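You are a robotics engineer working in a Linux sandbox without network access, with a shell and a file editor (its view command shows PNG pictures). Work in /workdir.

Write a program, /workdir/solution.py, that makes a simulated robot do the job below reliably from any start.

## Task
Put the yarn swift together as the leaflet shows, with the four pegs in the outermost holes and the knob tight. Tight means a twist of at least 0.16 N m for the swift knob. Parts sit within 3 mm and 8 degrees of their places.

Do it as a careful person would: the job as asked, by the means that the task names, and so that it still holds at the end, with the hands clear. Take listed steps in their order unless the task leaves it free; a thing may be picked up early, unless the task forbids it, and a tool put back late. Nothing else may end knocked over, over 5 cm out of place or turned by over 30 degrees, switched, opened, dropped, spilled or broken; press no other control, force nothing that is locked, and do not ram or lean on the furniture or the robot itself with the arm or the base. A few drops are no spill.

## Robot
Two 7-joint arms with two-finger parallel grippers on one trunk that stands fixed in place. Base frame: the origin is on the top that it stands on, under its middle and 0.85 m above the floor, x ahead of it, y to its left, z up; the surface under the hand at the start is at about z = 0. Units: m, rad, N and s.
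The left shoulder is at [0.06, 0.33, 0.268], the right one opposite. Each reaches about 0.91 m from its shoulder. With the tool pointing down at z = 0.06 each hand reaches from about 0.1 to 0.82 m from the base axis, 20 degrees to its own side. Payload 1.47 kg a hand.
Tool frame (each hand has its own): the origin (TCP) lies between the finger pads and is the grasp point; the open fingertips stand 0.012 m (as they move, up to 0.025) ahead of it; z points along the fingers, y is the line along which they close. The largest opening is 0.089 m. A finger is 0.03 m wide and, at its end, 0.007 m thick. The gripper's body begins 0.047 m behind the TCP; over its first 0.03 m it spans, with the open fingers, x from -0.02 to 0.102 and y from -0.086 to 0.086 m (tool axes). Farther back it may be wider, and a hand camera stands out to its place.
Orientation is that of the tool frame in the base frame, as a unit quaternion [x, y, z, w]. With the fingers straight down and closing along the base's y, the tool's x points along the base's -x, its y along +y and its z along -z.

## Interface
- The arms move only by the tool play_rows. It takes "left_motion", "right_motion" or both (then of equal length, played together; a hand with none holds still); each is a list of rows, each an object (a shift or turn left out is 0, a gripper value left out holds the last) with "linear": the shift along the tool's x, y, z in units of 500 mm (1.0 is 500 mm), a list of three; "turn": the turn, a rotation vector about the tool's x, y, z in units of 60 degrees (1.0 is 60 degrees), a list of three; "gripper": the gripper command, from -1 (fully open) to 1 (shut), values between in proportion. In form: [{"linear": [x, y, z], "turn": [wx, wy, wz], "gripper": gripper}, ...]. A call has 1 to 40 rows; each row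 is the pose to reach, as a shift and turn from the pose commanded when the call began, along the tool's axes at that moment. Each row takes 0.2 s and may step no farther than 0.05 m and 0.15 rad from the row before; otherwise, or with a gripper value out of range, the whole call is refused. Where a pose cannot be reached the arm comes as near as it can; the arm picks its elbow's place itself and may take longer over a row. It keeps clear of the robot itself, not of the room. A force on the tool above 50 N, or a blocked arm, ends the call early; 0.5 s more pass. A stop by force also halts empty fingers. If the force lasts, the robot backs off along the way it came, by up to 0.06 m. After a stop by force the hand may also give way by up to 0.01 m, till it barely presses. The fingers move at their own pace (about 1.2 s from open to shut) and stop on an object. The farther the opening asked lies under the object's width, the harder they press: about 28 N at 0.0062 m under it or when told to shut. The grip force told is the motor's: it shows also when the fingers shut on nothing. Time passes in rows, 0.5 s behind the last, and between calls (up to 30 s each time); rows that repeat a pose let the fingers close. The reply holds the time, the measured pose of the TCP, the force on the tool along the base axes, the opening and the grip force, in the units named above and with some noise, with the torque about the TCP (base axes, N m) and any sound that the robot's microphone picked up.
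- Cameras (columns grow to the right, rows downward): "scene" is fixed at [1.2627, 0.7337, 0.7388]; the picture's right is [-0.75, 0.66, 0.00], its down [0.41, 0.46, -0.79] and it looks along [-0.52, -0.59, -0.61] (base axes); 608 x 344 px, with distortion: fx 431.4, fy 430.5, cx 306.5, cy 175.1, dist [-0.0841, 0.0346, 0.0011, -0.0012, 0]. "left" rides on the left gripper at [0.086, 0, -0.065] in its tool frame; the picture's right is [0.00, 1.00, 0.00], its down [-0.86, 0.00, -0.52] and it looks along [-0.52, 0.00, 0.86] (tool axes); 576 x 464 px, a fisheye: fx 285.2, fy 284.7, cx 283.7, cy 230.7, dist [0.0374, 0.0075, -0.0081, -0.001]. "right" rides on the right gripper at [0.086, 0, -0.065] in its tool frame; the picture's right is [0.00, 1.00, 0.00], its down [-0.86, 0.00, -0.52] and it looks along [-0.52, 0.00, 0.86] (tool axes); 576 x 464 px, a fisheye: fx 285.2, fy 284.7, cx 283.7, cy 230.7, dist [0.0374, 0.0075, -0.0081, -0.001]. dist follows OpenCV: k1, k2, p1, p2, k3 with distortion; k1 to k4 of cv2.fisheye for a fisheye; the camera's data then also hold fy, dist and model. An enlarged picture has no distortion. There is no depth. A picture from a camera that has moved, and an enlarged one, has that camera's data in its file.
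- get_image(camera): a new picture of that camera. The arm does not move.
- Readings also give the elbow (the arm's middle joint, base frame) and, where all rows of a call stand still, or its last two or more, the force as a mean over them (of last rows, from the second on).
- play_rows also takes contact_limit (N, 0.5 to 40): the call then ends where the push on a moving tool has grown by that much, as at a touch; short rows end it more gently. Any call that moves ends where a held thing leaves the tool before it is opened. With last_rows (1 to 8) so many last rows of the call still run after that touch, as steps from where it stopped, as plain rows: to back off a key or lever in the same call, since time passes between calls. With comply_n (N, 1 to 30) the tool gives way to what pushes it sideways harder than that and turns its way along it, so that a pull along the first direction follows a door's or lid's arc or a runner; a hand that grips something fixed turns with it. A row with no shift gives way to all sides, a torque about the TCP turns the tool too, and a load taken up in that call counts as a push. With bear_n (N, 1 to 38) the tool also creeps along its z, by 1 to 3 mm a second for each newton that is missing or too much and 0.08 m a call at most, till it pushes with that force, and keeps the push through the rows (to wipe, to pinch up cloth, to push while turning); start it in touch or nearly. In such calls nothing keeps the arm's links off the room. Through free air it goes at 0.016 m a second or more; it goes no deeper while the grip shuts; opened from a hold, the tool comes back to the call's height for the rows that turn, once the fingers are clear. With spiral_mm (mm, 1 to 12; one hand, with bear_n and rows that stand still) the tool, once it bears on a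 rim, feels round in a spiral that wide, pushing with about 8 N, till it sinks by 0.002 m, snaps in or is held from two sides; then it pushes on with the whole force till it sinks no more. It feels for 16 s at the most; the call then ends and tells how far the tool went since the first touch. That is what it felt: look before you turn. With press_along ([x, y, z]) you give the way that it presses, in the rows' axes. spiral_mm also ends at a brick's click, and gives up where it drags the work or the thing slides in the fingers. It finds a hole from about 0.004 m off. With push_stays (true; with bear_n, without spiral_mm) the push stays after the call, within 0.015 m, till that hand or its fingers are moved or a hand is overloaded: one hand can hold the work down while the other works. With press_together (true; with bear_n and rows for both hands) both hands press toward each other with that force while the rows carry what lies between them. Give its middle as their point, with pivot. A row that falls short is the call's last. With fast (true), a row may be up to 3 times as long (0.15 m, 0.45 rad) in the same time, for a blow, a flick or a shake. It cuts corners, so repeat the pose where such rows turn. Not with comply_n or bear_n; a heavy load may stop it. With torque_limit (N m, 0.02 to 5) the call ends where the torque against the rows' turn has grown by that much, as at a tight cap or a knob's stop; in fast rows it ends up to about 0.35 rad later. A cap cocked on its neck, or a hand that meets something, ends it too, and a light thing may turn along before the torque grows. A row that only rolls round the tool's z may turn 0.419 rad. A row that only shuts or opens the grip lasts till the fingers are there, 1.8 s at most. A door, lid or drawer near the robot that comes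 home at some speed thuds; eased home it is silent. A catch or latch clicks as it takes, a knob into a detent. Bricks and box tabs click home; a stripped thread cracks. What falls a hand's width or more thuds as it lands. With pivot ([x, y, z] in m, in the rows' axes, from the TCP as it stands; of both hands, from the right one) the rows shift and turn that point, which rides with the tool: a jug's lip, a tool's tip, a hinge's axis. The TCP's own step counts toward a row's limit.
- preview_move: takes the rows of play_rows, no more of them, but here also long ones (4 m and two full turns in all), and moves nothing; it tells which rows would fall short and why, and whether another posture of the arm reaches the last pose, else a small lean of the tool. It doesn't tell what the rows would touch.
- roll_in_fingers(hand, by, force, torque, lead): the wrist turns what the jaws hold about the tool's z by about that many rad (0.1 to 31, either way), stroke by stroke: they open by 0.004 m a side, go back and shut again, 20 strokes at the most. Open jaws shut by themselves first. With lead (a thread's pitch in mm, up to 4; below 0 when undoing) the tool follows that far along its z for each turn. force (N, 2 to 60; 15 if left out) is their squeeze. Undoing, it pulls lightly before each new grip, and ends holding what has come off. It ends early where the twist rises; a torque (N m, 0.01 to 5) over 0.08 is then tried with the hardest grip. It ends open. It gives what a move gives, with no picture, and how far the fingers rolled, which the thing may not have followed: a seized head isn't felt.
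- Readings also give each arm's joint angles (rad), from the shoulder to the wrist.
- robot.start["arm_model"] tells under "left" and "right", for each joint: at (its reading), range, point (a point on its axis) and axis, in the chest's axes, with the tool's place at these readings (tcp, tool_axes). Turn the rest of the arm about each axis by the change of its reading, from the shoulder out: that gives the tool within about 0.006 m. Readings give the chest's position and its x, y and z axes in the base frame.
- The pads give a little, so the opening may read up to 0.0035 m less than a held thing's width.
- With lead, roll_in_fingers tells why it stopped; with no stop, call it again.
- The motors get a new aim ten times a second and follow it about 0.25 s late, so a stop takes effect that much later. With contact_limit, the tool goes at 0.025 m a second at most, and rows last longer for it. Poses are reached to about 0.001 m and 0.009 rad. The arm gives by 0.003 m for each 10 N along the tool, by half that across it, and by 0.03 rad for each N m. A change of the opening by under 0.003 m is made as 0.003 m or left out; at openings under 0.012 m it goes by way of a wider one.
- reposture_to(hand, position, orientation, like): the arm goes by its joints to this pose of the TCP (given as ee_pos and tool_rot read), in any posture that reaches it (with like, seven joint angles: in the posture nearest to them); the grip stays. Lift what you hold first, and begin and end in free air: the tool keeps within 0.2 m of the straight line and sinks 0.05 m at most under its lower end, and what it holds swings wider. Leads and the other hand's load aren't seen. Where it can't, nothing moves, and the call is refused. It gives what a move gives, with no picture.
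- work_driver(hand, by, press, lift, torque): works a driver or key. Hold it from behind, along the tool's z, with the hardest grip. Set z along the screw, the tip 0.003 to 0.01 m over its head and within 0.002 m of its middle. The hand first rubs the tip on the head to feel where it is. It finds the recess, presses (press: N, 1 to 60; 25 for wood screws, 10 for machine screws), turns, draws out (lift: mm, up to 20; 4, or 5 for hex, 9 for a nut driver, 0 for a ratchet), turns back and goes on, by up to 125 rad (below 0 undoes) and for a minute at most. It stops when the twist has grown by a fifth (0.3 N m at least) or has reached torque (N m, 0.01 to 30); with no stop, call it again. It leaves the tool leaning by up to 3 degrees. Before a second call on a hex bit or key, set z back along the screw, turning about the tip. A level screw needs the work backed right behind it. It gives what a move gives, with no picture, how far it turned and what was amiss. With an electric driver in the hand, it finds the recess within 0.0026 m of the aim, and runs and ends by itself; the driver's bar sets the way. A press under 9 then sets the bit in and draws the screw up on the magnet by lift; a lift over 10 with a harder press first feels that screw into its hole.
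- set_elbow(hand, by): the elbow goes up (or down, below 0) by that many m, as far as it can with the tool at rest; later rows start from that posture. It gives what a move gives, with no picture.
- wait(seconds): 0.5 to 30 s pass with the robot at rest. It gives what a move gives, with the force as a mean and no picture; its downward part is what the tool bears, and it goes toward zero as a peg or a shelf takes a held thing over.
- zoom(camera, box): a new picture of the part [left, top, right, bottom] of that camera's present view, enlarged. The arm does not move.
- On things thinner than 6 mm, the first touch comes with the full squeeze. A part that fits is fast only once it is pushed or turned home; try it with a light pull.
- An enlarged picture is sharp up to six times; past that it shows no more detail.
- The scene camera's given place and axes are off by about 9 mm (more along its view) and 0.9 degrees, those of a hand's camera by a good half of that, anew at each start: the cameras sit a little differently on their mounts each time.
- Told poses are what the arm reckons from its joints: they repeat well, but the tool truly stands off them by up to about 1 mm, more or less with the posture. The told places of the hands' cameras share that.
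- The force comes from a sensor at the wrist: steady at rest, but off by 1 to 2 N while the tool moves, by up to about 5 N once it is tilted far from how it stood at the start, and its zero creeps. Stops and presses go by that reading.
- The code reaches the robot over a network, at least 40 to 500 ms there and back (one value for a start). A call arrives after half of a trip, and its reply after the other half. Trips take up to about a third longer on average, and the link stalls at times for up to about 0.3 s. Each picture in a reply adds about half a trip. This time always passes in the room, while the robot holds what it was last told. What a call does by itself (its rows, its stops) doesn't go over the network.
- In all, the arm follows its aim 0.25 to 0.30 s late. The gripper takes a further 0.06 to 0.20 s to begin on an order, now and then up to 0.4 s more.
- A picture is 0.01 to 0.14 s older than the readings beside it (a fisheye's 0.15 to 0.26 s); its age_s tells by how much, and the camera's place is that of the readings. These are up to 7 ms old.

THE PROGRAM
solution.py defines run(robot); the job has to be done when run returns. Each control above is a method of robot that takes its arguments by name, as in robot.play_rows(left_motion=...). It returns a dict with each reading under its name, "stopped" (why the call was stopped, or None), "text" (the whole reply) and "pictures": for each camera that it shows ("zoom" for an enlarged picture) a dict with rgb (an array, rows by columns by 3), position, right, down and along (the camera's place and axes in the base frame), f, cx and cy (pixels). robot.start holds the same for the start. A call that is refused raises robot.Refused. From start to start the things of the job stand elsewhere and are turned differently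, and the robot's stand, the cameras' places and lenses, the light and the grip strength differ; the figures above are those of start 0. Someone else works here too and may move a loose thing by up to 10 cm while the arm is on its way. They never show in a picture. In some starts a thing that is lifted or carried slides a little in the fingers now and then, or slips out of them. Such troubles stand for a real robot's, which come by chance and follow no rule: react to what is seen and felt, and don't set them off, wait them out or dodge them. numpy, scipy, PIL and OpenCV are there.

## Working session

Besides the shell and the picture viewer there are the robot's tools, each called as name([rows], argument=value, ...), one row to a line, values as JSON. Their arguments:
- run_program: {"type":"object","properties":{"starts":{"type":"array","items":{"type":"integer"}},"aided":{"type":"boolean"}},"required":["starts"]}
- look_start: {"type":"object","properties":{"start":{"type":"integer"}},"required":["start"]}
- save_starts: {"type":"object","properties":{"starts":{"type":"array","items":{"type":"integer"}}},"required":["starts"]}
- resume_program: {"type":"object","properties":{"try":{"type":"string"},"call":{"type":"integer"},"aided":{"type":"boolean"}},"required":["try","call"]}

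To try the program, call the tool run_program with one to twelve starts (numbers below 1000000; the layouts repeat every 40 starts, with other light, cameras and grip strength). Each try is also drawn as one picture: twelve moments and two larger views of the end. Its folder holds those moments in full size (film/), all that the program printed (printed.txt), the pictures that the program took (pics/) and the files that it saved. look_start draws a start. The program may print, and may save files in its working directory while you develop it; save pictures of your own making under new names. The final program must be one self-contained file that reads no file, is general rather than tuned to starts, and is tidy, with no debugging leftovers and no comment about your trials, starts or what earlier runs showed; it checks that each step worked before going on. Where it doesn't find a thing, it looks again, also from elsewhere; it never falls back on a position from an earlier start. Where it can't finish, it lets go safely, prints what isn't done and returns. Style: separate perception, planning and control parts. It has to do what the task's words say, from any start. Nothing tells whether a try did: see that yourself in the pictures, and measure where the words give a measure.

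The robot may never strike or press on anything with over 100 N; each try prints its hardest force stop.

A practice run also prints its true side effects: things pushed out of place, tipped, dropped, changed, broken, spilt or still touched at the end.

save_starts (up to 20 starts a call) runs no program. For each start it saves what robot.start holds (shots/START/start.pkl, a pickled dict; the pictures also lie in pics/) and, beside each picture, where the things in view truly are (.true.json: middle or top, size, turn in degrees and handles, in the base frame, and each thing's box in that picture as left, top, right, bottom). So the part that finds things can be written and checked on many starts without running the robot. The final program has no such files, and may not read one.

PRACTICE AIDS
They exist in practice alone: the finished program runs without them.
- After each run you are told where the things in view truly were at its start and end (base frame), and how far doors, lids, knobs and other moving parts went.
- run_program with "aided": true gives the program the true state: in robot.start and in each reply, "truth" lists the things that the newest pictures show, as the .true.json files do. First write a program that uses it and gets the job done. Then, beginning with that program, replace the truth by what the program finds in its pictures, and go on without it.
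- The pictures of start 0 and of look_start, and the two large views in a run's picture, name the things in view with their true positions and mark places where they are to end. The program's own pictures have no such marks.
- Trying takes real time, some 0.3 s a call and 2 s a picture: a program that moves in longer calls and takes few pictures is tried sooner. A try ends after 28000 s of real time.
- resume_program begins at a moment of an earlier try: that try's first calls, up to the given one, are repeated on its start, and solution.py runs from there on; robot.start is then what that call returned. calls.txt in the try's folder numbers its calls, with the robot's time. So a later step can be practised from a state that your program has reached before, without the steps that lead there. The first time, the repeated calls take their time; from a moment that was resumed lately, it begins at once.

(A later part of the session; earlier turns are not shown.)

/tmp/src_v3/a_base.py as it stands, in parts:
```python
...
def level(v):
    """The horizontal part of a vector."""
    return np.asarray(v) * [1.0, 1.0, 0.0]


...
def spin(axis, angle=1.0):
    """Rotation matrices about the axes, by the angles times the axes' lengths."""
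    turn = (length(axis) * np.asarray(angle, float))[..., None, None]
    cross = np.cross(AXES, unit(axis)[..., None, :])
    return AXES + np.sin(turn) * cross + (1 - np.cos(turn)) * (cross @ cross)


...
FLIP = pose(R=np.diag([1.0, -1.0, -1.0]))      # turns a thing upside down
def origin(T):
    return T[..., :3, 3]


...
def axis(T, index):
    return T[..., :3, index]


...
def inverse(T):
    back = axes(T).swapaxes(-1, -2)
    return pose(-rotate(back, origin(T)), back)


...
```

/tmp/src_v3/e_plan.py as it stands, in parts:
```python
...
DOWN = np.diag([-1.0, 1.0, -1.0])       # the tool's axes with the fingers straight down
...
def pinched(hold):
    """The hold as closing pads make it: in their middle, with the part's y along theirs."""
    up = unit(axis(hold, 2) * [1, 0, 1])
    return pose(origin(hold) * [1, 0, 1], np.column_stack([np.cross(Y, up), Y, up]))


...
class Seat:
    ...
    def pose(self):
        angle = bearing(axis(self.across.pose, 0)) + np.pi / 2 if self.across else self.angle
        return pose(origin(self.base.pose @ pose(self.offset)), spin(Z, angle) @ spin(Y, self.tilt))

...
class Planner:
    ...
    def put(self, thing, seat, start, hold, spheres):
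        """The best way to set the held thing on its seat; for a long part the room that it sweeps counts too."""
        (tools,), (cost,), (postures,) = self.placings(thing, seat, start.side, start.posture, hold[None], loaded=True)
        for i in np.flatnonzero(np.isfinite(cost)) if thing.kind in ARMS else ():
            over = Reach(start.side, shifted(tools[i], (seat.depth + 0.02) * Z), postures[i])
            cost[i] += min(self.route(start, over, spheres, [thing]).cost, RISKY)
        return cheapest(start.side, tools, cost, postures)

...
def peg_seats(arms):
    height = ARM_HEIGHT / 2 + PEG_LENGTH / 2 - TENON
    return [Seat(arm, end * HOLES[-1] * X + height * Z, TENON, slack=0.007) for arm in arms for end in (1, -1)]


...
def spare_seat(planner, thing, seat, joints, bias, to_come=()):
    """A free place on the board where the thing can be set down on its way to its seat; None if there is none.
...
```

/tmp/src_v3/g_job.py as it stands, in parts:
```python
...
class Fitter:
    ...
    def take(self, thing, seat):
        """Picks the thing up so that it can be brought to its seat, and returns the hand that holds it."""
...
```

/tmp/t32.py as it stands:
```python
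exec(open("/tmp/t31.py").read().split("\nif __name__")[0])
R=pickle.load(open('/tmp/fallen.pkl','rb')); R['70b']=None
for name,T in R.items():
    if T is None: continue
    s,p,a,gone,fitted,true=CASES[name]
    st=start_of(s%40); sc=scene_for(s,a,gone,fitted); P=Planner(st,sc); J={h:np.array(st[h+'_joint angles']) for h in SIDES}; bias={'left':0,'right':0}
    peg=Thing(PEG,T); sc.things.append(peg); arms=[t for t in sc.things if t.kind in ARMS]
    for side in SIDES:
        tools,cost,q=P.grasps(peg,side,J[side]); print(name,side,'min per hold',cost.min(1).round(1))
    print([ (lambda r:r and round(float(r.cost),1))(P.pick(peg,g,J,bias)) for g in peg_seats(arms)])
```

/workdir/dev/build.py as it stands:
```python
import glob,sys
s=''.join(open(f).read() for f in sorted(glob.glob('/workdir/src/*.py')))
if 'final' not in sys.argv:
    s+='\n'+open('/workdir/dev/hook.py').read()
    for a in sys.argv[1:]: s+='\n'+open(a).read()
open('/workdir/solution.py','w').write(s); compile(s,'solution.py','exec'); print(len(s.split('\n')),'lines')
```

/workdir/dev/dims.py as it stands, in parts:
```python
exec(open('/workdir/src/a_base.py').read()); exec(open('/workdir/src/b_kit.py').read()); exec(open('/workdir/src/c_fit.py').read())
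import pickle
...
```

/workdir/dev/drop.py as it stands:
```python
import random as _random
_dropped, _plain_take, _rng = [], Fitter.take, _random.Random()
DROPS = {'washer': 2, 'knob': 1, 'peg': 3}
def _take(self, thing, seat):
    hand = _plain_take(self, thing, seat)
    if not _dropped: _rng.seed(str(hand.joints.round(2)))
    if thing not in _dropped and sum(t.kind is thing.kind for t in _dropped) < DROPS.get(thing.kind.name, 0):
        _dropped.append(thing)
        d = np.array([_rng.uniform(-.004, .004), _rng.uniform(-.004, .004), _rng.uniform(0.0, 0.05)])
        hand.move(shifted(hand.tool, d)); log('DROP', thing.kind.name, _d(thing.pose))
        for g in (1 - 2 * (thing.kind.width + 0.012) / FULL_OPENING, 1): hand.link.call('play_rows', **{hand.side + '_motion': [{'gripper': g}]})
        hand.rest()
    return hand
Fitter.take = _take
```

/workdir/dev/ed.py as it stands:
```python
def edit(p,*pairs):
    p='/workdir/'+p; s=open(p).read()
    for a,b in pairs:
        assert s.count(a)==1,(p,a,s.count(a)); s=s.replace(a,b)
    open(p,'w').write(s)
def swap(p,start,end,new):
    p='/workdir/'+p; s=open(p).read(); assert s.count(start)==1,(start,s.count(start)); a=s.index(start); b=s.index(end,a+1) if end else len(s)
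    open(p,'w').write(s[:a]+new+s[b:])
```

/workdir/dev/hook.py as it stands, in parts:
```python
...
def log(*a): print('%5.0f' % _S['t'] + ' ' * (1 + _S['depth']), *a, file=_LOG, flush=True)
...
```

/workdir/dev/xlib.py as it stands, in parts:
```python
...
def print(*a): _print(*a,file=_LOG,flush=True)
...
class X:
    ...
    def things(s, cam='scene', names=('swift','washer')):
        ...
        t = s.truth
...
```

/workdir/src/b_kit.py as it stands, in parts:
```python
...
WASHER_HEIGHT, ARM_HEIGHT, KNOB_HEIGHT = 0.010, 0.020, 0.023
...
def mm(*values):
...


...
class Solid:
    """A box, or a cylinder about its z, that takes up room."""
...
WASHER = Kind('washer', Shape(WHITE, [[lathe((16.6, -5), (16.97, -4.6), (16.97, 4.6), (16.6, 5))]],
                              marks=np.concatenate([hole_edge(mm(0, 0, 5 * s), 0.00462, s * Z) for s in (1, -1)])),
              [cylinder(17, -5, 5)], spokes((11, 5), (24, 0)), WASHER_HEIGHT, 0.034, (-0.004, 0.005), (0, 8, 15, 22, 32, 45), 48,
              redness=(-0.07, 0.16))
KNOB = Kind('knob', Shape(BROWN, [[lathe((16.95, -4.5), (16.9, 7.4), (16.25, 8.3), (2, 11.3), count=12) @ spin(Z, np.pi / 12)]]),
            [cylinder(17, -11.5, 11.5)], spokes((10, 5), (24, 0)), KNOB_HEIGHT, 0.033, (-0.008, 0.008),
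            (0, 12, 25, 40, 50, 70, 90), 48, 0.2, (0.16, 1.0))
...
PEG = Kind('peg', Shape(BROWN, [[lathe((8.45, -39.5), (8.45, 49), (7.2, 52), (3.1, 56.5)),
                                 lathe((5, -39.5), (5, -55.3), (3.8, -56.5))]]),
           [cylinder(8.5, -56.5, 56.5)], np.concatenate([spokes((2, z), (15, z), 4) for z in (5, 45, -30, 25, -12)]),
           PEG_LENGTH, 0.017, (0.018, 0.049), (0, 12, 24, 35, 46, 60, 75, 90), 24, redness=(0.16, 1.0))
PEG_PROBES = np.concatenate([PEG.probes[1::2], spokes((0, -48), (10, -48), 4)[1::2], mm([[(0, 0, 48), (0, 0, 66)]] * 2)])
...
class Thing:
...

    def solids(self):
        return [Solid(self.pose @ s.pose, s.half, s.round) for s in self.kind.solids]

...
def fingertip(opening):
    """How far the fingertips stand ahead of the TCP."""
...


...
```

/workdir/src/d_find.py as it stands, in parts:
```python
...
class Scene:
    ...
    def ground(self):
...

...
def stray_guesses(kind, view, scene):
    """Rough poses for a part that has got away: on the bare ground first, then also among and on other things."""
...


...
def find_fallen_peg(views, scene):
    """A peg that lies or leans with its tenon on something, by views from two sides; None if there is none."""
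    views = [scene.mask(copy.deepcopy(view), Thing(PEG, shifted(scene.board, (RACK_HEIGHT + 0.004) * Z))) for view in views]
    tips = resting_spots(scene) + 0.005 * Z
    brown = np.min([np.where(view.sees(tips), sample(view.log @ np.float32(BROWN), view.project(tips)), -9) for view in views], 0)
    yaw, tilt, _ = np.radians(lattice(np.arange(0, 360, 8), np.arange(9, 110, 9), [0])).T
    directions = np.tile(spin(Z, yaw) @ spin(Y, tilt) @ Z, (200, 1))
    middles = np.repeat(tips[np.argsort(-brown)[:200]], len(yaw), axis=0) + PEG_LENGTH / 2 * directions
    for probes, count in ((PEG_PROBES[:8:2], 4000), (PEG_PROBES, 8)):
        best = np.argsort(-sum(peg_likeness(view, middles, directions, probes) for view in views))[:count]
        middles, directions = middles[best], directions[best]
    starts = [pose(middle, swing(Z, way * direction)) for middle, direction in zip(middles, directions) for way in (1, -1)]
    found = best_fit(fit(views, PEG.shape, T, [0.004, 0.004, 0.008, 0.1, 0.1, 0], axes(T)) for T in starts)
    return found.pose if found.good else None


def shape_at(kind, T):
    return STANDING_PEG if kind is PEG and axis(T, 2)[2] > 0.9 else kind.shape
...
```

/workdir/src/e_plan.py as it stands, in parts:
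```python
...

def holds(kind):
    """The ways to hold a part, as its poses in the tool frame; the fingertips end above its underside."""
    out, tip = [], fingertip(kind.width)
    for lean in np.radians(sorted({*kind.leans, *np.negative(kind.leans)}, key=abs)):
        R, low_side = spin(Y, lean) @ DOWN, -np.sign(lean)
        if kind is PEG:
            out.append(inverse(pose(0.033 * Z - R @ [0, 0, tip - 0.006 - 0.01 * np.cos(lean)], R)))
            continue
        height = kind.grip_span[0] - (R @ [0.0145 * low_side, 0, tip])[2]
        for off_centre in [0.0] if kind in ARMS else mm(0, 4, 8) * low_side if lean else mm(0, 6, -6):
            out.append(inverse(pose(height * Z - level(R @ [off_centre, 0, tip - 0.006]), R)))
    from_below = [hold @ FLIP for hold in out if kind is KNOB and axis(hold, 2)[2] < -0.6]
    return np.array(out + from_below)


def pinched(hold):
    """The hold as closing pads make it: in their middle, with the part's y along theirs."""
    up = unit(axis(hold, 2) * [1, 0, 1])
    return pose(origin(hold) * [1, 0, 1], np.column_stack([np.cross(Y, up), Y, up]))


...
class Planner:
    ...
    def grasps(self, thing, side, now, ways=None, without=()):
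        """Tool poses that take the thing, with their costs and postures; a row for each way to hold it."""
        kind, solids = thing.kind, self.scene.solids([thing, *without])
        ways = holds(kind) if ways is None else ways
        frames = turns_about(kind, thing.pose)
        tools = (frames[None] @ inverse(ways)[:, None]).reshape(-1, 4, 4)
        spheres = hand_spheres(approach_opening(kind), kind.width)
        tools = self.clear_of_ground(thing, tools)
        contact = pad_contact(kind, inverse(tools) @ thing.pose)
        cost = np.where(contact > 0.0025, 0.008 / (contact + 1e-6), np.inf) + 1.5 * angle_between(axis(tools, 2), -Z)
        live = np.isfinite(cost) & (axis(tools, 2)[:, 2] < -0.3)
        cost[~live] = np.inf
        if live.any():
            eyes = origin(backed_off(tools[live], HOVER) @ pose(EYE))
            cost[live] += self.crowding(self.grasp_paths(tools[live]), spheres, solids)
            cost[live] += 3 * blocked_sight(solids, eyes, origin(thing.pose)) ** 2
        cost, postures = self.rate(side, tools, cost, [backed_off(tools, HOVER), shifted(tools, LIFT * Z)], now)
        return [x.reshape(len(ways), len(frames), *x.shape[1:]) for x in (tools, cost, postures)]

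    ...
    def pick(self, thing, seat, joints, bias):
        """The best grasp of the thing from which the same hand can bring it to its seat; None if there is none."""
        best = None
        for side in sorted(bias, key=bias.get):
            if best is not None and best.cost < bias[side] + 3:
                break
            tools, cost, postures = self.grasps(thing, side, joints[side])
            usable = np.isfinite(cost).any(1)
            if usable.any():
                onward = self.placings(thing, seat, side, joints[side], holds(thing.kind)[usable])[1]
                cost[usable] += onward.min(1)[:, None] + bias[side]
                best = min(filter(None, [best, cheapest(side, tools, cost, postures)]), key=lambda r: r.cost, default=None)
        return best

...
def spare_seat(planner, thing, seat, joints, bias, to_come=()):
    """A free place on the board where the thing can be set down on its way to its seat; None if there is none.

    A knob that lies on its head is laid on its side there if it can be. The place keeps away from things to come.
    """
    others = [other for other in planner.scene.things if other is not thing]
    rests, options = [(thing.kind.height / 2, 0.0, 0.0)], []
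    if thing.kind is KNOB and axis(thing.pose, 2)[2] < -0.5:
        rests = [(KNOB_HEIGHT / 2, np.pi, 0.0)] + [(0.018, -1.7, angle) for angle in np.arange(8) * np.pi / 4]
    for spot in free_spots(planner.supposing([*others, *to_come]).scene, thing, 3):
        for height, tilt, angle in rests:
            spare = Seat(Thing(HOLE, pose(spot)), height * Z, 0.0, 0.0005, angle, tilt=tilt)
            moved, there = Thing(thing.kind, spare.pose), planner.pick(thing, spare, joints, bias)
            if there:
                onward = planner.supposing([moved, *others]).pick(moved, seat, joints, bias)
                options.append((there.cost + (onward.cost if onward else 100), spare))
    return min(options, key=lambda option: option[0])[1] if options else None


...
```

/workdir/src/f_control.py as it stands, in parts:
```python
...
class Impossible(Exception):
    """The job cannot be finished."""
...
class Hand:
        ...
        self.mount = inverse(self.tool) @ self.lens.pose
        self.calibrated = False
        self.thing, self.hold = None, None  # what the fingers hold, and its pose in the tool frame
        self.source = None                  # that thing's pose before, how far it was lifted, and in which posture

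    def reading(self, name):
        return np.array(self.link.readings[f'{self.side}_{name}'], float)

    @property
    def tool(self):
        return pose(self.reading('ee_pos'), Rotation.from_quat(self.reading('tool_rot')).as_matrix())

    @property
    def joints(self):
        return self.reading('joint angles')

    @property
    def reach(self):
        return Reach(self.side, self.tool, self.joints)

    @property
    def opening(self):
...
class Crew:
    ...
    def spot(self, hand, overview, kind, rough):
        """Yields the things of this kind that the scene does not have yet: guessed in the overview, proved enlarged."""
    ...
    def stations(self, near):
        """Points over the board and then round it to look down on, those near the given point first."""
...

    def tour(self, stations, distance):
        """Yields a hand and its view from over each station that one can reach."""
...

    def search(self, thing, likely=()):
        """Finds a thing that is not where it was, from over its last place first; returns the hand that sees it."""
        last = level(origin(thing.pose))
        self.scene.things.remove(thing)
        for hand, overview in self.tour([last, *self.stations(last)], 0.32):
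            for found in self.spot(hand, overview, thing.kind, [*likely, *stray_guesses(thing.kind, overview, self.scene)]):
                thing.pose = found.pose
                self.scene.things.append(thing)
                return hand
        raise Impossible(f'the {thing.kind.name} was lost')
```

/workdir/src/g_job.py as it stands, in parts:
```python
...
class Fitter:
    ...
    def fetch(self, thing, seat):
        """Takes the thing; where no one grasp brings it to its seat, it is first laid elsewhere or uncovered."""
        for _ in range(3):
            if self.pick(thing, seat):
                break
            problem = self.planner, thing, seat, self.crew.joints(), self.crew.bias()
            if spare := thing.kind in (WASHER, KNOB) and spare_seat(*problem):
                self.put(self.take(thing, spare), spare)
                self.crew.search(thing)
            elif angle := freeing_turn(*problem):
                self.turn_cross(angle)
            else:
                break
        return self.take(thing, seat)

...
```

```bash
cd /workdir && sed -n 410,424p src/e_plan.py && cat > /tmp/p4.py <<'E'
exec(open('/workdir/dev/ed.py').read())
edit('src/b_kit.py',
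 ("PEG_LENGTH, 0.017, (0.018, 0.049),", "PEG_LENGTH, 0.017, (-0.036, 0.049),"),
 ("""    def solids(self):
        return [Solid(self.pose @ s.pose""", """    @property
    def fallen(self):
        return axis(self.pose, 2)[2] < 0.9

    def solids(self):
        return [Solid(self.pose @ s.pose"""))
swap('src/e_plan.py', 'def holds(kind):', 'def pinched(', '''def peg_holds(fallen):
    """A peg is held near its head; one that has fallen also lower down, and from its tenon's side."""
    heights, leans = (mm(33, 5, -22), (*PEG.leans, 105, 120)) if fallen else (mm([33]), PEG.leans)
    depth = fingertip(PEG.width) - 0.006
    return np.array([inverse(pose(height * Z - R @ [0, 0, depth - 0.01 * abs(R[2, 2])], R))
                     for R in spin(Y, either_way(leans)) @ DOWN for height in heights])


def holds(kind, fallen=False):
    """The ways to hold a part, as its poses in the tool frame; the fingertips end above its underside."""
    if kind is PEG:
        return peg_holds(fallen)
    out, tip = [], fingertip(kind.width)
    for lean in either_way(kind.leans):
        R, low_side = spin(Y, lean) @ DOWN, -np.sign(lean)
        height = kind.grip_span[0] - (R @ [0.0145 * low_side, 0, tip])[2]
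        for off_centre in [0.0] if kind in ARMS else mm(0, 4, 8) * low_side if lean else mm(0, 6, -6):
            out.append(inverse(pose(height * Z - level(R @ [off_centre, 0, tip - 0.006]), R)))
    from_below = [hold @ FLIP for hold in out if kind is KNOB and axis(hold, 2)[2] < -0.6]
    return np.array(out + from_below)


''')
edit('src/e_plan.py',
 ("def peg_holds(fallen):", '''def either_way(degrees):
    """These angles and their opposites in rad, the smallest first."""
    return np.radians(sorted({*degrees, *np.negative(degrees)}, key=abs))


def peg_holds(fallen):'''),
 ("ways = holds(kind) if ways is None else ways", "ways = holds(kind, thing.fallen) if ways is None else ways"),
 ("holds(thing.kind)[usable])[1]", "holds(thing.kind, thing.fallen)[usable])[1]"),
 ("""    A knob that lies on its head is laid on its side there if it can be. The place keeps away from things to come.
""", """    A peg is laid flat there, and a knob that lies on its head on its side if it can be.
    The place keeps away from things to come.
"""),
 ("""    rests, options = [(thing.kind.height / 2, 0.0, 0.0)], []
    if thing.kind is KNOB and axis(thing.pose, 2)[2] < -0.5:
        rests = [(KNOB_HEIGHT / 2, np.pi, 0.0)] + [(0.018, -1.7, angle) for angle in np.arange(8) * np.pi / 4]
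""", """    rests, angles, options = [(thing.kind.height / 2, 0.0, 0.0)], np.arange(8) * np.pi / 4, []
    if thing.kind is PEG:
        rests = [(PEG.width / 2, np.pi / 2, angle) for angle in angles]
    elif thing.kind is KNOB and axis(thing.pose, 2)[2] < -0.5:
        rests = [(KNOB_HEIGHT / 2, np.pi, 0.0)] + [(0.018, -1.7, angle) for angle in angles]
"""))
edit('src/g_job.py',
 ("""            if spare := thing.kind in (WASHER, KNOB) and spare_seat(*problem):
                self.put(self.take(thing, spare), spare)
                self.crew.search(thing)
""", """            if spare := (thing.kind in (WASHER, KNOB) or thing.kind is PEG and thing.fallen) and spare_seat(*problem):
                self.put(self.take(thing, spare), spare)
                self.crew.search(thing, [spare.pose] * (thing.kind is PEG))
"""))
s=open('src/f_control.py').read(); s=s[:s.index('    def search(self')]+'''    def search(self, thing, likely=()):
        """Finds a thing that is not where it was, from over its last place first; returns the hand that sees it."""
        kind, last, overviews = thing.kind, level(origin(thing.pose)), []
        self.scene.things.remove(thing)
        for hand, overview in self.tour(np.repeat([last, *self.stations(last)], 2 if kind is PEG else 1, axis=0), 0.32):
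            overviews.append(overview)
            found = next(self.spot(hand, overview, kind, [*likely, *stray_guesses(kind, overview, self.scene)]), None)
            if not found and kind is PEG and len(overviews) > 1:
                found = find_fallen_peg(overviews[-2:], self.scene)
            if found:
                thing.pose = found.pose
                self.scene.things.append(thing)
                return hand
        raise Impossible(f'the {kind.name} was lost')
'''
open('src/f_control.py','w').write(s)
edit('src/d_find.py',
 ("    return found.pose if found.good else None\n\n\ndef shape_at", "    return Thing(PEG, found.pose) if found.good else None\n\n\ndef shape_at"))
E
python3 /tmp/p4.py && python3 dev/build.py && grep -n "class Fit" -A22 src/c_fit.py && cat >> /tmp/t32.py <<'E'
    t0=time.time(); sp=spare_seat(P,peg,peg_seats(arms)[0],J,bias); print('spare',sp and (origin(sp.pose),np.degrees(sp.angle)),'%.0fs'%(time.time()-t0))
E
python3 /tmp/t32.py | grep -v "min per\|^ *inf"
```

```text
            cost = cost + bias[side] + sum(np.where(np.abs(q - postures).max(-1) < 1.2, c, np.inf) for _, c, q in later)
            options.append(cheapest(side, tools, cost, postures))
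        return min(filter(None, options), key=lambda reach: reach.cost, default=None)

    def put(self, thing, seat, start, hold, spheres):
        """The best way to set the held thing on its seat; for a long part the room that it sweeps counts too."""
        (tools,), (cost,), (postures,) = self.placings(thing, seat, start.side, start.posture, hold[None], loaded=True)
        for i in np.flatnonzero(np.isfinite(cost)) if thing.kind in ARMS else ():
            over = Reach(start.side, shifted(tools[i], (seat.depth + 0.02) * Z), postures[i])
            cost[i] += min(self.route(start, over, spheres, [thing]).cost, RISKY)
        return cheapest(start.side, tools, cost, postures)

    def viewpoint(self, target, distance, side, now, mount, avoid=(), subject=None):
        """The best tool pose for looking down on the target, from another side than the places to avoid."""
        yaw, tilt, across, up = np.radians(lattice(np.arange(0, 360, 30), [0, 15, 30], [-22, 0, 22], [0, 22])).T
2374 lines
161:class Fit:
162-    pose: np.ndarray
163-    support: float          # the share of the visible outline that lies on edges, in the worst view
164-    hidden: bool            # too little of the outline is in view to tell
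165-
166-    @property
167-    def good(self):
168-        return self.support > GOOD_SUPPORT and not self.hidden
169-
170-
171-def best_fit(fits):
172-    return max(fits, key=lambda found: found.support, default=Fit(pose(), 0.0, True))
173-
174-
175-def fine_fit(views, shape, guess, spread, along, start):
176-    """Robust least squares from a start that is right to a few pixels, with the guess as the prior."""
177-    T, probes = start, np.diag(spread) * 1e-3
178-    for reach in (8, 6, 4, 4, 3, 3, 3):
179-        offset = np.concatenate([origin(T) - origin(guess), rotation_vector(T @ inverse(guess))])
180-        offset = (offset.reshape(2, 3) @ along).ravel() / np.where(spread > 0, spread, np.inf)
181-        rows, targets, shares = [np.eye(6)], [-offset], []
182-        for view in views:
183-            points, normals, marked = outline(view, shape, T)
[None, None, None, None]
spare None 4s
[2.4, 3.3, 4.0, 2.5]
spare (array([ 0.4 , -0.53,  0.02]), np.float64(45.0)) 31s
[14.1, 16.1, 13.4, 12.0]
spare None 19s
 4.2 inf 4.8 4.9 inf 5.5 3.7 inf]
[None, None, None, None]
spare None 6s
```

```bash
cd /workdir && cat > /tmp/p5.py <<'E'
exec(open('/workdir/dev/ed.py').read())
swap('src/e_plan.py', 'def peg_holds(fallen):', 'def holds(', '''def peg_holds(fallen):
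    """A peg is held near its head; one that has fallen also lower down, and so that the fingertips clear the ground."""
    heights, leans = (mm(33, 5, -22), (0, 24, 46, 60, 75, 90, 105, 120)) if fallen else ([0.033], PEG.leans)
    out = []
    for lean, height in itertools.product(either_way(leans), heights):
        R, along, across = spin(Y, lean) @ DOWN, abs(np.cos(lean)), abs(np.sin(lean))
        past_axis = (0.0065 - 0.0145 * along) / across if fallen and across > 0.7 else 0.006 + 0.01 * along
        out.append(inverse(pose(height * Z - R @ [0, 0, fingertip(PEG.width) - past_axis], R)))
    return np.array(out)


''')
E
python3 /tmp/p5.py && python3 dev/build.py && python3 /tmp/t32.py | grep  "^\[\|^spare"
```

```text
2377 lines
[None, None, None, None]
spare None 5s
[2.4, 3.3, 4.0, 2.5]
spare (array([ 0.4 , -0.53,  0.02]), np.float64(45.0)) 37s
[10.3, 12.3, 9.3, 7.9]
spare (array([0.69, 0.34, 0.02]), np.float64(225.0)) 26s
[None, None, None, None]
spare (array([0.61, 0.34, 0.02]), np.float64(0.0)) 22s
```

```bash
cd /workdir && sed -i "s/^DROPS = .*/DROPS = {'peg': 4}/" dev/drop.py && python3 dev/build.py dev/drop.py
```

```text
2392 lines
```

run_program(starts=[87,91,67,70], aided=true)

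```text
start 87: the program ran to its end; ended at 1716 s after 1029 calls; force stops 0; side effects: pressed on eyelet press lever with the arm or base; picture: runs/030_start87/film.png
truly, at the start (base frame, m): swift arm middle [0.75, 0.282, 0.019], turned -180.0 degrees; swift arm middle [0.55, 0.34, 0.019], turned -180.0 degrees; nylon washer middle [0.745, 0.157, 0.014], turned 180.0 degrees; nylon washer middle [0.567, 0.43, 0.005], turned -106.0 degrees; swift peg middle [0.875, 0.187, 0.071], turned 180.0 degrees; swift peg middle [0.805, 0.187, 0.071], turned 180.0 degrees; swift peg middle [0.495, 0.187, 0.071], turned 180.0 degrees; swift peg middle [0.425, 0.187, 0.071], turned 180.0 degrees; swift knob middle [0.485, 0.25, 0.021], turned -73.0 degrees; label printer power switch middle [0.44, -0.19, 0.073], turned to -7.0 degrees (shut -7.0, open 7.0); label printer print button middle [0.345, -0.19, 0.07], slid to -0.0 (shut 0.0, open 0.002); label printer lid middle [0.39, -0.266, 0.095], turned to -0.0 degrees (shut 0.0, open 100.0); parcel scale tare button middle [0.555, -0.164, 0.019], slid to -0.0 (shut 0.0, open 0.002); label printer middle [0.39, -0.205, 0.034], turned -180.0 degrees; eyelet press lever middle [0.17, 0.055, 0.299], turned to -0.0 degrees (shut 0.0, open 50.0); eyelet press ram middle [0.17, 0.03, 0.109], slid to -0.0 (shut 0.0, open 0.022)
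truly, at the end (base frame, m): swift arm middle [0.65, 0.187, 0.074], turned -142.0 degrees; swift arm middle [0.65, 0.187, 0.074], turned 129.0 degrees; nylon washer middle [0.65, 0.187, 0.089], turned -107.0 degrees; swift peg middle [0.762, 0.046, 0.123], turned 169.0 degrees; swift peg middle [0.791, 0.299, 0.123], turned 148.0 degrees; swift peg middle [0.508, 0.075, 0.124], turned -5.0 degrees; swift peg middle [0.538, 0.327, 0.123], turned 103.0 degrees; swift knob middle [0.65, 0.187, 0.106], turned -11.0 degrees; swift kit board middle [0.65, 0.242, 0.016], turned 180.0 degrees; label printer plug middle [0.23, -0.399, 0.12], turned -180.0 degrees; swift foot middle [0.65, 0.187, 0.058], turned 180.0 degrees; label printer lid middle [0.39, -0.266, 0.095], turned to -0.0 degrees (shut 0.0, open 100.0); label printer cord middle [0.286, -0.369, 0.022]; label printer print button middle [0.345, -0.19, 0.07], slid to -0.0 (shut 0.0, open 0.002); label printer power switch middle [0.44, -0.19, 0.073], turned to -7.0 degrees (shut -7.0, open 7.0); label printer middle [0.39, -0.205, 0.034], turned -180.0 degrees
truly, parts that move: label printer power switch turns from -7 (shut) to 7 (open) degrees: -7 at the start, -7 to -7 on the way, -7 at the end; label printer print button slides from 0 (shut) to 2 (open) mm: -0 at the start, -0 to -0 on the way, -0 at the end; label printer lid turns from 0 (shut) to 100 (open) degrees: -0 at the start, -0 to -0 on the way, -0 at the end; parcel scale tare button slides from 0 (shut) to 2 (open) mm: -0 at the start, -0 to -0 on the way, -0 at the end; eyelet press lever turns from 0 (shut) to 50 (open) degrees: -0 at the start, -0 to 3.5 on the way, -0 at the end; eyelet press ram slides from 0 (shut) to 22 (open) mm: -0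 at the start, -0 to -0 on the way, 0 at the end; work table second drawer slides from 0 (shut) to 296 (open) mm: 0 at the start, 0 to 0 on the way, 0 at the end; work table third drawer slides from 0 (shut) to 296 (open) mm: 0 at the start, 0 to 0 on the way, 0 at the end
Trying again: the part slipped out of the fingers.
Trying again: the part slipped out of the fingers.
Trying again: the part slipped out of the fingers.
Trying again: the hand did not get there: stopped in row 5 (left hand): the arm was blocked (upper arm on something outside); the commanded pose is now the measured one.
Trying again: the peg did not go in.
Trying again: the peg did not go in.
Trying again: the peg did not go in.
Trying again: the peg did not go in.
Trying again: the peg did not go in.
Trying again: the peg did not go in.
Trying again: the part slipped out of the fingers.

start 91: the program ran to its end; ended at 832 s after 507 calls; force stops 0; side effects: none; picture: runs/030_start91/film.png
truly, at the start (base frame, m): swift arm middle [0.75, 0.282, 0.019], turned -180.0 degrees; swift arm middle [0.55, 0.34, 0.019], turned -180.0 degrees; nylon washer middle [0.748, 0.223, 0.014], turned -145.0 degrees; nylon washer middle [0.543, 0.415, 0.005], turned 168.0 degrees; swift peg middle [0.875, 0.187, 0.071], turned 180.0 degrees; swift peg middle [0.805, 0.187, 0.071], turned 180.0 degrees; swift peg middle [0.495, 0.187, 0.071], turned 180.0 degrees; swift peg middle [0.425, 0.187, 0.071], turned 180.0 degrees; swift knob middle [0.497, 0.237, 0.021], turned 114.0 degrees; eyelet press lever middle [0.17, 0.055, 0.299], turned to -0.0 degrees (shut 0.0, open 50.0); label printer power switch middle [0.44, -0.19, 0.073], turned to -7.0 degrees (shut -7.0, open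 7.0); label printer print button middle [0.345, -0.19, 0.07], slid to -0.0 (shut 0.0, open 0.002); parcel scale tare button middle [0.555, -0.164, 0.019], slid to -0.0 (shut 0.0, open 0.002); label printer lid middle [0.39, -0.266, 0.095], turned to -0.0 degrees (shut 0.0, open 100.0); eyelet press ram middle [0.17, 0.03, 0.109], slid to -0.0 (shut 0.0, open 0.022); label printer middle [0.39, -0.205, 0.034], turned -180.0 degrees
truly, at the end (base frame, m): swift arm middle [0.651, 0.188, 0.074], turned -133.0 degrees; swift arm middle [0.651, 0.188, 0.074], turned 138.0 degrees; nylon washer middle [0.651, 0.188, 0.059], turned -127.0 degrees; nylon washer middle [0.651, 0.188, 0.089], turned 94.0 degrees; swift peg middle [0.785, 0.067, 0.123], turned 123.0 degrees; swift peg middle [0.774, 0.319, 0.123], turned -52.0 degrees; swift peg middle [0.528, 0.056, 0.124], turned 137.0 degrees; swift peg middle [0.517, 0.307, 0.123], turned -97.0 degrees; swift knob middle [0.651, 0.188, 0.106], turned 159.0 degrees; label printer lid middle [0.39, -0.266, 0.095], turned to -0.0 degrees (shut 0.0, open 100.0); swift foot middle [0.651, 0.188, 0.058], turned -179.0 degrees; swift kit board middle [0.65, 0.242, 0.016], turned 180.0 degrees; label printer plug middle [0.23, -0.399, 0.12], turned -180.0 degrees; label printer power switch middle [0.44, -0.19, 0.073], turned to -7.0 degrees (shut -7.0, open 7.0); label printer print button middle [0.345, -0.19, 0.07], slid to -0.0 (shut 0.0, open 0.002); label printer middle [0.39, -0.205, 0.034], turned -180.0 degrees
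truly, parts that move: eyelet press lever turns from 0 (shut) to 50 (open) degrees: -0 at the start, -0 to -0 on the way, -0 at the end; label printer power switch turns from -7 (shut) to 7 (open) degrees: -7 at the start, -7 to -7 on the way, -7 at the end; label printer print button slides from 0 (shut) to 2 (open) mm: -0 at the start, -0 to -0 on the way, -0 at the end; parcel scale tare button slides from 0 (shut) to 2 (open) mm: -0 at the start, -0 to -0 on the way, -0 at the end; label printer lid turns from 0 (shut) to 100 (open) degrees: -0 at the start, -0 to -0 on the way, -0 at the end; eyelet press ram slides from 0 (shut) to 22 (open) mm: -0 at the start, -0 to -0 on the way, -0 at the end; work table third drawer slides from 0 (shut) to 296 (open) mm: 0 at the start, 0 to 0 on the way, 0 at the end
Trying again: the part slipped out of the fingers.
Trying again: the part slipped out of the fingers.
Trying again: the part slipped out of the fingers.
Trying again: the part slipped out of the fingers.

start 67: the program ran to its end; ended at 720 s after 422 calls; force stops 21, the hardest at 90 N; side effects: eyelet press lever is still touched; picture: runs/030_start67/film.png
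truly, at the start (base frame, m): swift arm middle [0.19, -0.235, 0.019], turned -45.0 degrees; swift arm middle [0.29, -0.417, 0.019], turned -45.0 degrees; nylon washer middle [0.281, -0.15, 0.014], turned -45.0 degrees; nylon washer middle [0.525, -0.45, 0.014], turned 39.0 degrees; swift peg middle [0.168, -0.079, 0.071], turned -45.0 degrees; swift peg middle [0.218, -0.129, 0.071], turned -45.0 degrees; swift peg middle [0.437, -0.348, 0.071], turned -45.0 degrees; swift peg middle [0.486, -0.397, 0.071], turned -45.0 degrees; swift knob middle [0.453, -0.488, 0.021], turned 120.0 degrees; eyelet press lever middle [0.76, -0.485, 0.299], turned to -0.0 degrees (shut 0.0, open 50.0); swift foot middle [0.327, -0.238, 0.058], turned -45.0 degrees; swift kit board middle [0.288, -0.277, 0.016], turned -45.0 degrees; eyelet press ram middle [0.778, -0.467, 0.109], slid to -0.0 (shut 0.0, open 0.022); parcel scale tare button middle [0.643, -0.057, 0.019], slid to -0.0 (shut 0.0, open 0.002); yarn swift leaflet middle [0.447, 0.265, 0.133], turned -46.0 degrees; parcel scale middle [0.665, 0.042, 0.009], turned -45.0 degrees
truly, at the end (base frame, m): swift arm middle [0.327, -0.238, 0.074], turned -15.0 degrees; swift arm middle [0.328, -0.239, 0.074], turned 75.0 degrees; nylon washer middle [0.328, -0.239, 0.059], turned -9.0 degrees; nylon washer middle [0.328, -0.238, 0.089], turned 42.0 degrees; swift peg middle [0.168, -0.079, 0.071], turned -45.0 degrees; swift peg middle [0.218, -0.129, 0.071], turned -45.0 degrees; swift peg middle [0.437, -0.348, 0.071], turned -46.0 degrees; swift peg middle [0.645, -0.114, 0.009], turned 58.0 degrees; swift knob middle [0.327, -0.238, 0.106], turned 159.0 degrees; eyelet press lever middle [0.744, -0.5, 0.276], turned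 to 12.3 degrees (shut 0.0, open 50.0); eyelet press ram middle [0.778, -0.467, 0.104], slid to 0.0055 (shut 0.0, open 0.022); yarn swift leaflet middle [0.447, 0.265, 0.133], turned -46.0 degrees; yellow t-shirt middle [0.785, -0.673, 0.037], its own corners (two of the hem, then the upper outer ends) [[0.809, -0.602, 0.004], [0.758, -0.65, 0.002], [0.687, -0.667, 0.006], [0.873, -0.712, 0.003]], the middle of its top edge [0.772, -0.749, 0.009], 19% lying open; knitting machine middle [0.144, 0.535, 0.128], turned -46.0 degrees
truly, parts that move: eyelet press lever turns from 0 (shut) to 50 (open) degrees: -0 at the start, -0 to 14.8 on the way, 12.3 at the end; eyelet press ram slides from 0 (shut) to 22 (open) mm: -0 at the start, -0 to 6.6 on the way, 5.5 at the end; parcel scale tare button slides from 0 (shut) to 2 (open) mm: -0 at the start, -0 to -0 on the way, -0 at the end; work table second drawer slides from 0 (shut) to 296 (open) mm: 0 at the start, 0 to 0 on the way, 0 at the end; label printer power switch turns from -7 (shut) to 7 (open) degrees: -7 at the start, -7 to -7 on the way, -7 at the end; label printer print button slides from 0 (shut) to 2 (open) mm: -0 at the start, -0 to -0 on the way, -0 at the end; work table third drawer slides from 0 (shut) to 296 (open) mm: 0 at the start, 0 to 0 on the way, 0 at the end; knitting machine needle ring turns from 0 (shut) to 360 (open) degrees: -0 at the start, -0 to -0 on the way, -0 at the end
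Trying again: the part slipped out of the fingers.
Trying again: the hand did not get there: stopped in row 8 (right hand): the force on the tool passed its limit at 90 N (the readings are from after the stop); the commanded pose is now the measured one.
Stopped, since the peg was lost. Not done: peg, peg, peg, peg.

start 70: the program ran to its end; ended at 789 s after 524 calls; force stops 0; side effects: none; picture: runs/030_start70/film.png
truly, at the start (base frame, m): swift arm middle [0.19, -0.235, 0.019], turned -45.0 degrees; swift arm middle [0.29, -0.417, 0.019], turned -45.0 degrees; nylon washer middle [0.255, -0.166, 0.014], turned -45.0 degrees; nylon washer middle [0.477, -0.457, 0.014], turned -147.0 degrees; swift peg middle [0.168, -0.079, 0.071], turned -45.0 degrees; swift peg middle [0.218, -0.129, 0.071], turned -45.0 degrees; swift peg middle [0.437, -0.348, 0.071], turned -45.0 degrees; swift peg middle [0.486, -0.397, 0.071], turned -45.0 degrees; swift knob middle [0.518, -0.338, 0.021], turned -64.0 degrees; swift foot middle [0.327, -0.238, 0.058], turned -45.0 degrees; swift kit board middle [0.288, -0.277, 0.016], turned -45.0 degrees; eyelet press lever middle [0.76, -0.485, 0.299], turned to -0.0 degrees (shut 0.0, open 50.0); yarn swift leaflet middle [0.445, 0.266, 0.133], turned -44.0 degrees; parcel scale tare button middle [0.643, -0.057, 0.019], slid to -0.0 (shut 0.0, open 0.002); parcel scale middle [0.665, 0.042, 0.009], turned -45.0 degrees; label printer power switch middle [0.742, -0.12, 0.073], turned to -7.0 degrees (shut -7.0, open 7.0)
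truly, at the end (base frame, m): swift arm middle [0.328, -0.245, 0.074], turned 7.0 degrees; swift arm middle [0.328, -0.244, 0.074], turned 97.0 degrees; nylon washer middle [0.329, -0.244, 0.059], turned 2.0 degrees; nylon washer middle [0.328, -0.244, 0.089], turned 0.0 degrees; swift peg middle [0.168, -0.079, 0.071], turned -45.0 degrees; swift peg middle [0.218, -0.129, 0.071], turned -45.0 degrees; swift peg middle [0.437, -0.348, 0.071], turned -45.0 degrees; swift peg middle [0.506, -0.249, 0.129], turned -47.0 degrees; swift knob middle [0.328, -0.244, 0.106], turned 65.0 degrees; yarn swift leaflet middle [0.445, 0.266, 0.133], turned -44.0 degrees; skein middle [-0.269, 0.099, 0.017], turned 155.0 degrees; knitting machine needle ring middle [0.106, 0.564, 0.181], turned to -0.0 degrees (shut 0.0, open 360.0); knitting machine middle [0.134, 0.528, 0.128], turned -44.0 degrees
truly, parts that move: eyelet press lever turns from 0 (shut) to 50 (open) degrees: -0 at the start, -0 to -0 on the way, -0 at the end; parcel scale tare button slides from 0 (shut) to 2 (open) mm: -0 at the start, -0 to -0 on the way, -0 at the end; label printer power switch turns from -7 (shut) to 7 (open) degrees: -7 at the start, -7 to -7 on the way, -7 at the end; work table second drawer slides from 0 (shut) to 296 (open) mm: 0 at the start, 0 to 0 on the way, 0 at the end; knitting machine needle ring turns from 0 (shut) to 360 (open) degrees: -0 at the start, -0 to -0 on the way, -0 at the end; eyelet press ram slides from 0 (shut) to 22 (open) mm: -0 at the start, -0 to -0 on the way, -0 at the end; label printer print button slides from 0 (shut) to 2 (open) mm: -0 at the start, -0 to -0 on the way, -0 at the end; label printer lid turns from 0 (shut) to 100 (open) degrees: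 -0 at the start, -0 to -0 on the way, -0 at the end
Stopped, since the peg was lost. Not done: peg, peg, peg, peg.
```

```bash
cd /workdir && for s in 70 67; do echo == $s; grep -n "install\|DROP\|!!\|search\|blocked\|limit at\|REFUSED" runs/030_start$s/log.txt | tail -n +6 | cut -c1-170 | head -30; done
```

```text
== 70
297:  489  install === peg (487.0 -398.4 70.5) yaw 0.0 tilt 0.0
309:  510   DROP peg (490.5 -394.4 103.3) yaw 89.8 tilt 0.1
350:  580   search peg
833:  782   search !! Impossible the peg was lost
834:  782  install !! Impossible the peg was lost
== 67
215:  504  install === peg (486.1 -396.6 70.5) yaw 0.0 tilt 0.0
227:  526   DROP peg (482.5 -397.8 112.9) yaw 89.9 tilt 0.3
228:  530   search peg
549:  658   search -> (696.2 -535.0 42.9) yaw -12.3 tilt 133.9
560:  678    hover !! Trouble the hand did not get there: stopped in row 8 (right hand): the force on the tool passed its limit at 90 N (the readings are from after the s
561:  678   take !! Trouble the hand did not get there: stopped in row 8 (right hand): the force on the tool passed its limit at 90 N (the readings are from after the sto
562:  678   search peg
605:  720   search !! Impossible the peg was lost
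606:  720  install !! Impossible the peg was lost
```

```bash
cd /workdir && sed -n 297,362p runs/030_start70/log.txt | cut -c1-165
```

```text
  489  install === peg (487.0 -398.4 70.5) yaw 0.0 tilt 0.0
  489   pick -> r (487 -398 112) yaw 90 lean 0 cost 1.8 q [ 1.38 -0.57 -1.39  2.22 -0.63  1.13  1.9 ]
  489     pick -> r (487 -398 112) yaw 90 lean 0 cost 1.8 q [ 1.38 -0.57 -1.39  2.22 -0.63  1.13  1.9 ]
  489     route -> cost 1.1 z 0.24/0.18 to (487 -398 182) yaw 90 lean 0
  495      . repo r [0.487, -0.3987, 0.1819] F [-0.3, 0.0, 0.1] w 0.0885  dq 0.01  
  497      f178 p70 speg sup 0.80 (486.5 -397.7 70.5) yaw 0.0 tilt 0.0 d [-0.5  0.7  0. ] err [ 0.5 -0.7 -0.5]
  498    line_up -> [-0.04 -0.13  0.  ]
  505     . play r [0.4864, -0.3972, 0.1126] F [-0.8, 0.3, 0.0] w 0.0296   
  505     f179 p71 speg sup 0.89 (486.3 -397.9 70.5) yaw -0.0 tilt 0.1 d [-0.2 -0.3  0. ] err [ 0.3 -0.9 -0.5]
  509      f180 p72 peg sup 0.85 (486.5 -397.9 100.2) yaw 90.0 tilt 0.1 d [-0.2  0.2 -0.1] err [-0.5  0.1  0.2]
  509      f181 p72 peg sup 0.85 (486.5 -397.8 100.2) yaw 90.0 tilt 0.0 d [-0.2  0.3 -0.2] err [-0.5  0.2  0.2]
  509    measure_hold -> hold [ 0.29  0.17 42.16] pitch 0.2
  510   DROP peg (490.5 -394.4 103.3) yaw 89.8 tilt 0.1
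  514    put -> r (506 -263 167) yaw 75 lean 0 cost 0.7 q [ 1.69 -0.38 -1.43  2.14 -0.43  1.1   2.31]
  514    lookout -> [ 3.11 11.59 31.  ]
  514    route -> cost 1.4 z 0.25/0.25 to (509 -252 198) yaw 75 lean 0
  517     . repo r [0.5093, -0.2507, 0.2501] F [-0.7, 0.2, -0.1] w 0.0167  dq 0.08  
  519      f182 p73 peg sup 0.21 (508.0 -252.9 155.9) yaw 75.0 tilt 0.3 d [ 0.2 -0.6 -0.1] err [ 2.   6.1 15.9]
  519      f183 p73 peg sup 0.73 (505.8 -260.0 154.6) yaw 75.0 tilt 1.9 d [-2.  -7.7 -1.3] err [-0.2 -1.  14.6]
  519    measure_hold -> hold [ 8.23  0.11 43.46] pitch 1.9
  519     f184 p74 e notch up sup 0.88 (327.4 -239.6 73.8) yaw -7.6 tilt 0.1 d [-0.1 -0.4 -0.3] err [ 0.4 -1.6 -0.2]
  519     f185 p75 e notch up sup 0.77 (327.1 -239.3 74.0) yaw -7.6 tilt 0.0 d [-0.2  0.4  0.2] err [ 0.1 -1.3 -0. ]
  525    line_up -> [ 0.17 -0.17  0.18]
  528      . play r [0.5081, -0.2536, 0.1879] F [-1.1, -0.1, 3.7] w 0.0167  stopped in row 8 (right hand): the force on the tool changed 
  528    lower -> short 19.9
  530    line_up -> [ 0.15 -0.11  0.05]
  533      . play r [0.5079, -0.2544, 0.1875] F [-0.3, 0.0, 4.0] w 0.0167  stopped in row 8 (right hand): the force on the tool changed 
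  533    lower -> short 19.5
  540    line_up -> [ 0.04 -0.06 -0.05]
  543      . play r [0.5092, -0.251, 0.1872] F [-1.3, 0.2, 3.7] w 0.0167  stopped in row 6 (right hand): the force on the tool changed 
  543    lower -> short 19.2
  544    put -> r (508 -254 168) yaw 75 lean 2 cost 1.0 q [ 1.76 -0.33 -1.48  2.11 -0.4   1.11  2.31]
  544    lookout -> [ 17.68 -30.62  52.  ]
  544    route -> cost 0.4 straight to (526 -284 220) yaw 75 lean 2
  547      f186 p76 peg sup 0.63 (523.6 -293.4 176.9) yaw 75.0 tilt 1.7 d [0.  0.5 0.4] err [-0.4 -1.4 14.9]
  547      f187 p76 peg sup 0.74 (523.5 -293.3 177.9) yaw 75.0 tilt 2.9 d [-0.1  0.6  1.4] err [-0.5 -1.3 15.9]
  547    measure_hold -> hold [ 7.75  0.34 42.06] pitch 4.5
  547     f188 p77 e notch up sup 0.98 (328.0 -239.9 73.9) yaw -6.5 tilt 0.2 d [ 0.9 -0.6 -0. ] err [ 0.  -0.9 -0.1]
  547     f189 p78 e notch up sup 0.88 (327.8 -239.6 74.3) yaw -6.5 tilt 0.1 d [-0.2  0.3  0.4] err [-0.2 -0.6  0.3]
  556    line_up -> [-0.31 -0.34 -0.12]
  563      . play r [0.5083, -0.2509, 0.1755] F [-2.4, 0.1, 4.5] w 0.0171  stopped in row 26 (right hand): the force on the tool change 
  568      . play r [0.5084, -0.2509, 0.1669] F [-3.4, -0.3, 5.9] w 0.0171   
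  568    lower -> short 0.6
  572     f190 p79 speg sup 0.09 (509.5 -261.8 122.0) yaw 75.0 tilt 1.6 d [ 2.7 -1.7 -1.5] err [  3.5 -12.8  -7. ]
  572     f191 p79 speg sup 0.11 (509.0 -260.9 131.2) yaw 75.0 tilt 0.4 d [ 2.2 -0.8 -1.2] err [  3.  -11.9   2.2]
  572     f192 p79 speg sup 0.10 (509.1 -260.6 141.1) yaw 75.0 tilt 1.1 d [ 2.3 -0.5 -0.3] err [  3.1 -11.6  12.1]
  572   find_on_seat -> False True [0. 0. 0.]
  572   route -> cost 1.6 z 0.25/0.25 to (431 -218 232) yaw -210 lean 15
  576    . repo r [0.4303, -0.2185, 0.2504] F [0.2, 0.0, 0.0] w 0.0247  dq 0.07  
  580     f193 p80 speg sup 0.19 (507.2 -261.7 123.5) yaw -0.1 tilt 3.8 d [ 0.4 -1.6  0. ] err [  1.2 -12.7  -5.5]
  580     f194 p80 speg sup 0.22 (506.8 -261.1 132.4) yaw -0.0 tilt 3.1 d [ 0.1 -1.  -0. ] err [  0.8 -12.1   3.4]
  580     f195 p80 speg sup 0.25 (506.4 -260.2 140.0) yaw -0.0 tilt 3.1 d [-0.4 -0.  -1.5] err [  0.4 -11.2  11. ]
  580   find_on_seat -> False True [0. 0. 0.]
  580   search peg
  580    route -> cost 0.2 straight to (419 -212 228) yaw -210 lean 15
  582     f196 p82 speg sup 0.32 (506.1 -274.0 123.5) yaw 0.0 tilt 0.0 d [ -0.6 -13.9   0. ] err [  0.1 -25.   -5.5]
  582     f197 p83 speg sup 0.10 (552.9 -342.2 61.5) yaw 0.0 tilt 0.0 d [9.9 0.3 0. ] err [115.9   5.8  -9.5]
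  582     f198 p84 speg sup 0.21 (521.5 -290.4 61.5) yaw 0.0 tilt 0.0 d [-3.8 13.2  0. ] err [ 15.5 -41.4 -67.5]
  582     f199 p85 speg sup 0.11 (526.7 -304.1 61.5) yaw 0.0 tilt 0.0 d [-2.1 24.2  0. ] err [ 20.7 -55.1 -67.5]
  582     f200 p86 speg sup 0.20 (384.3 -273.6 70.5) yaw 0.0 tilt 0.0 d [ 0.4 -5.4  0. ] err [-52.7  74.4  -0.5]
  582     f201 p87 speg sup 0.18 (373.9 -210.0 70.5) yaw 0.0 tilt 0.0 d [-6.5  5.2  0. ] err [-132.1   39.   -58.5]
  582     f202 p88 speg sup 0.17 (442.4 -316.4 70.5) yaw 0.0 tilt 0.0 d [-8.7  4.8  0. ] err [ 5.4 31.6 -0.5]
  582    route -> cost 1.3 z 0.23/0.20 to (505 -337 205) yaw 90 lean 0
  586     . repo r [0.5055, -0.3377, 0.2047] F [-0.6, 0.3, -0.2] w 0.0885  dq 0.08  
  588     f203 p90 speg sup 0.21 (506.3 -247.2 123.5) yaw 0.0 tilt 0.0 d [-0.4 13.   0. ] err [ 0.3  1.8 -5.5]
  588     f204 p91 speg sup 0.26 (143.5 -153.0 70.5) yaw 0.0 tilt 0.0 d [ 3.6 -1.5  0. ] err [-24.5 -74.   -0.5]
```

```bash
cd /workdir && cat > /tmp/t34.py <<'E'
import glob,re,numpy as np
n=0;tot={}
for f in sorted(glob.glob('/workdir/runs/*/log.txt')):
    txt=open(f).read()
    if 'DROP' in txt: continue
    cur=None;prev=None;step=0
    for l in txt.split('\n'):
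        m=re.search(r'install === (.*?) \(',l)
        if m: cur=m.group(1)[-10:];prev=None;step+=1; tot[cur]=tot.get(cur,0)+1
        if 'Slipped' in l and ('take !!' in l or 'put !!' in l): print(f.split('/')[-2],step,cur,'SLIPPED',l[:7]); prev=None
        if ' pick ->' in l: prev=None
        m=re.search(r'measure_hold -> hold \[(.*?)\] pitch (\S+)',l)
        if m:
            h=np.array(list(map(float,m.group(1).split()))+[float(m.group(2))])
            if prev is not None and (np.linalg.norm((h-prev)[:3])>2 or abs(h[3]-prev[3])>3): print(f.split('/')[-2],step,cur,(h-prev).round(1),l[:7])
            prev=h
print(tot)
E
python3 /tmp/t34.py
```

```text
018_start0 6 peg [ 1.1 -0.2 -1.7  0.8]   541  
018_start25 2 knob [-2.4 -0.   5.5 -3.2]   130  
018_start28 6 peg [ 2.1 -0.2 -1.2  0.6]   635  
018_start4 1 washer [ 2.6 -0.2 -4.2  1.6]   171  
018_start4 1 washer [ 3.4  0.4 -2.8 -0.9]   240  
018_start4 2 e notch up SLIPPED   302  
018_start4 2 e notch up SLIPPED   333  
018_start4 3 notch down [-3.4 -0.1  2.5  0.5]   415  
018_start4 5 knob [-1.4 -1.1  0.6  6.3]   556  
019_start42 2 e notch up [0.4 0.  3.8 0.2]   118  
019_start42 3 notch down SLIPPED   898  
019_start45 2 e notch up SLIPPED   128  
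019_start46 2 e notch up SLIPPED   120  
019_start52 2 e notch up [ 0.8 -0.1  2.   0.3]   129  
019_start65 5 knob [-2.  0.  3. -2.]   246  
019_start65 6 peg [ 4.8  0.1 -3.9  2. ]   495  
024_start44 3 notch down [ 1.3  0.1  3.9 -0.2]   176  
024_start45 1 washer SLIPPED    44  
024_start46 2 e notch up [26.6  0.  -0.1 -5.6]   150  
{'washer': 62, 'e notch up': 31, 'notch down': 31, 'knob': 26, 'peg': 87}
```

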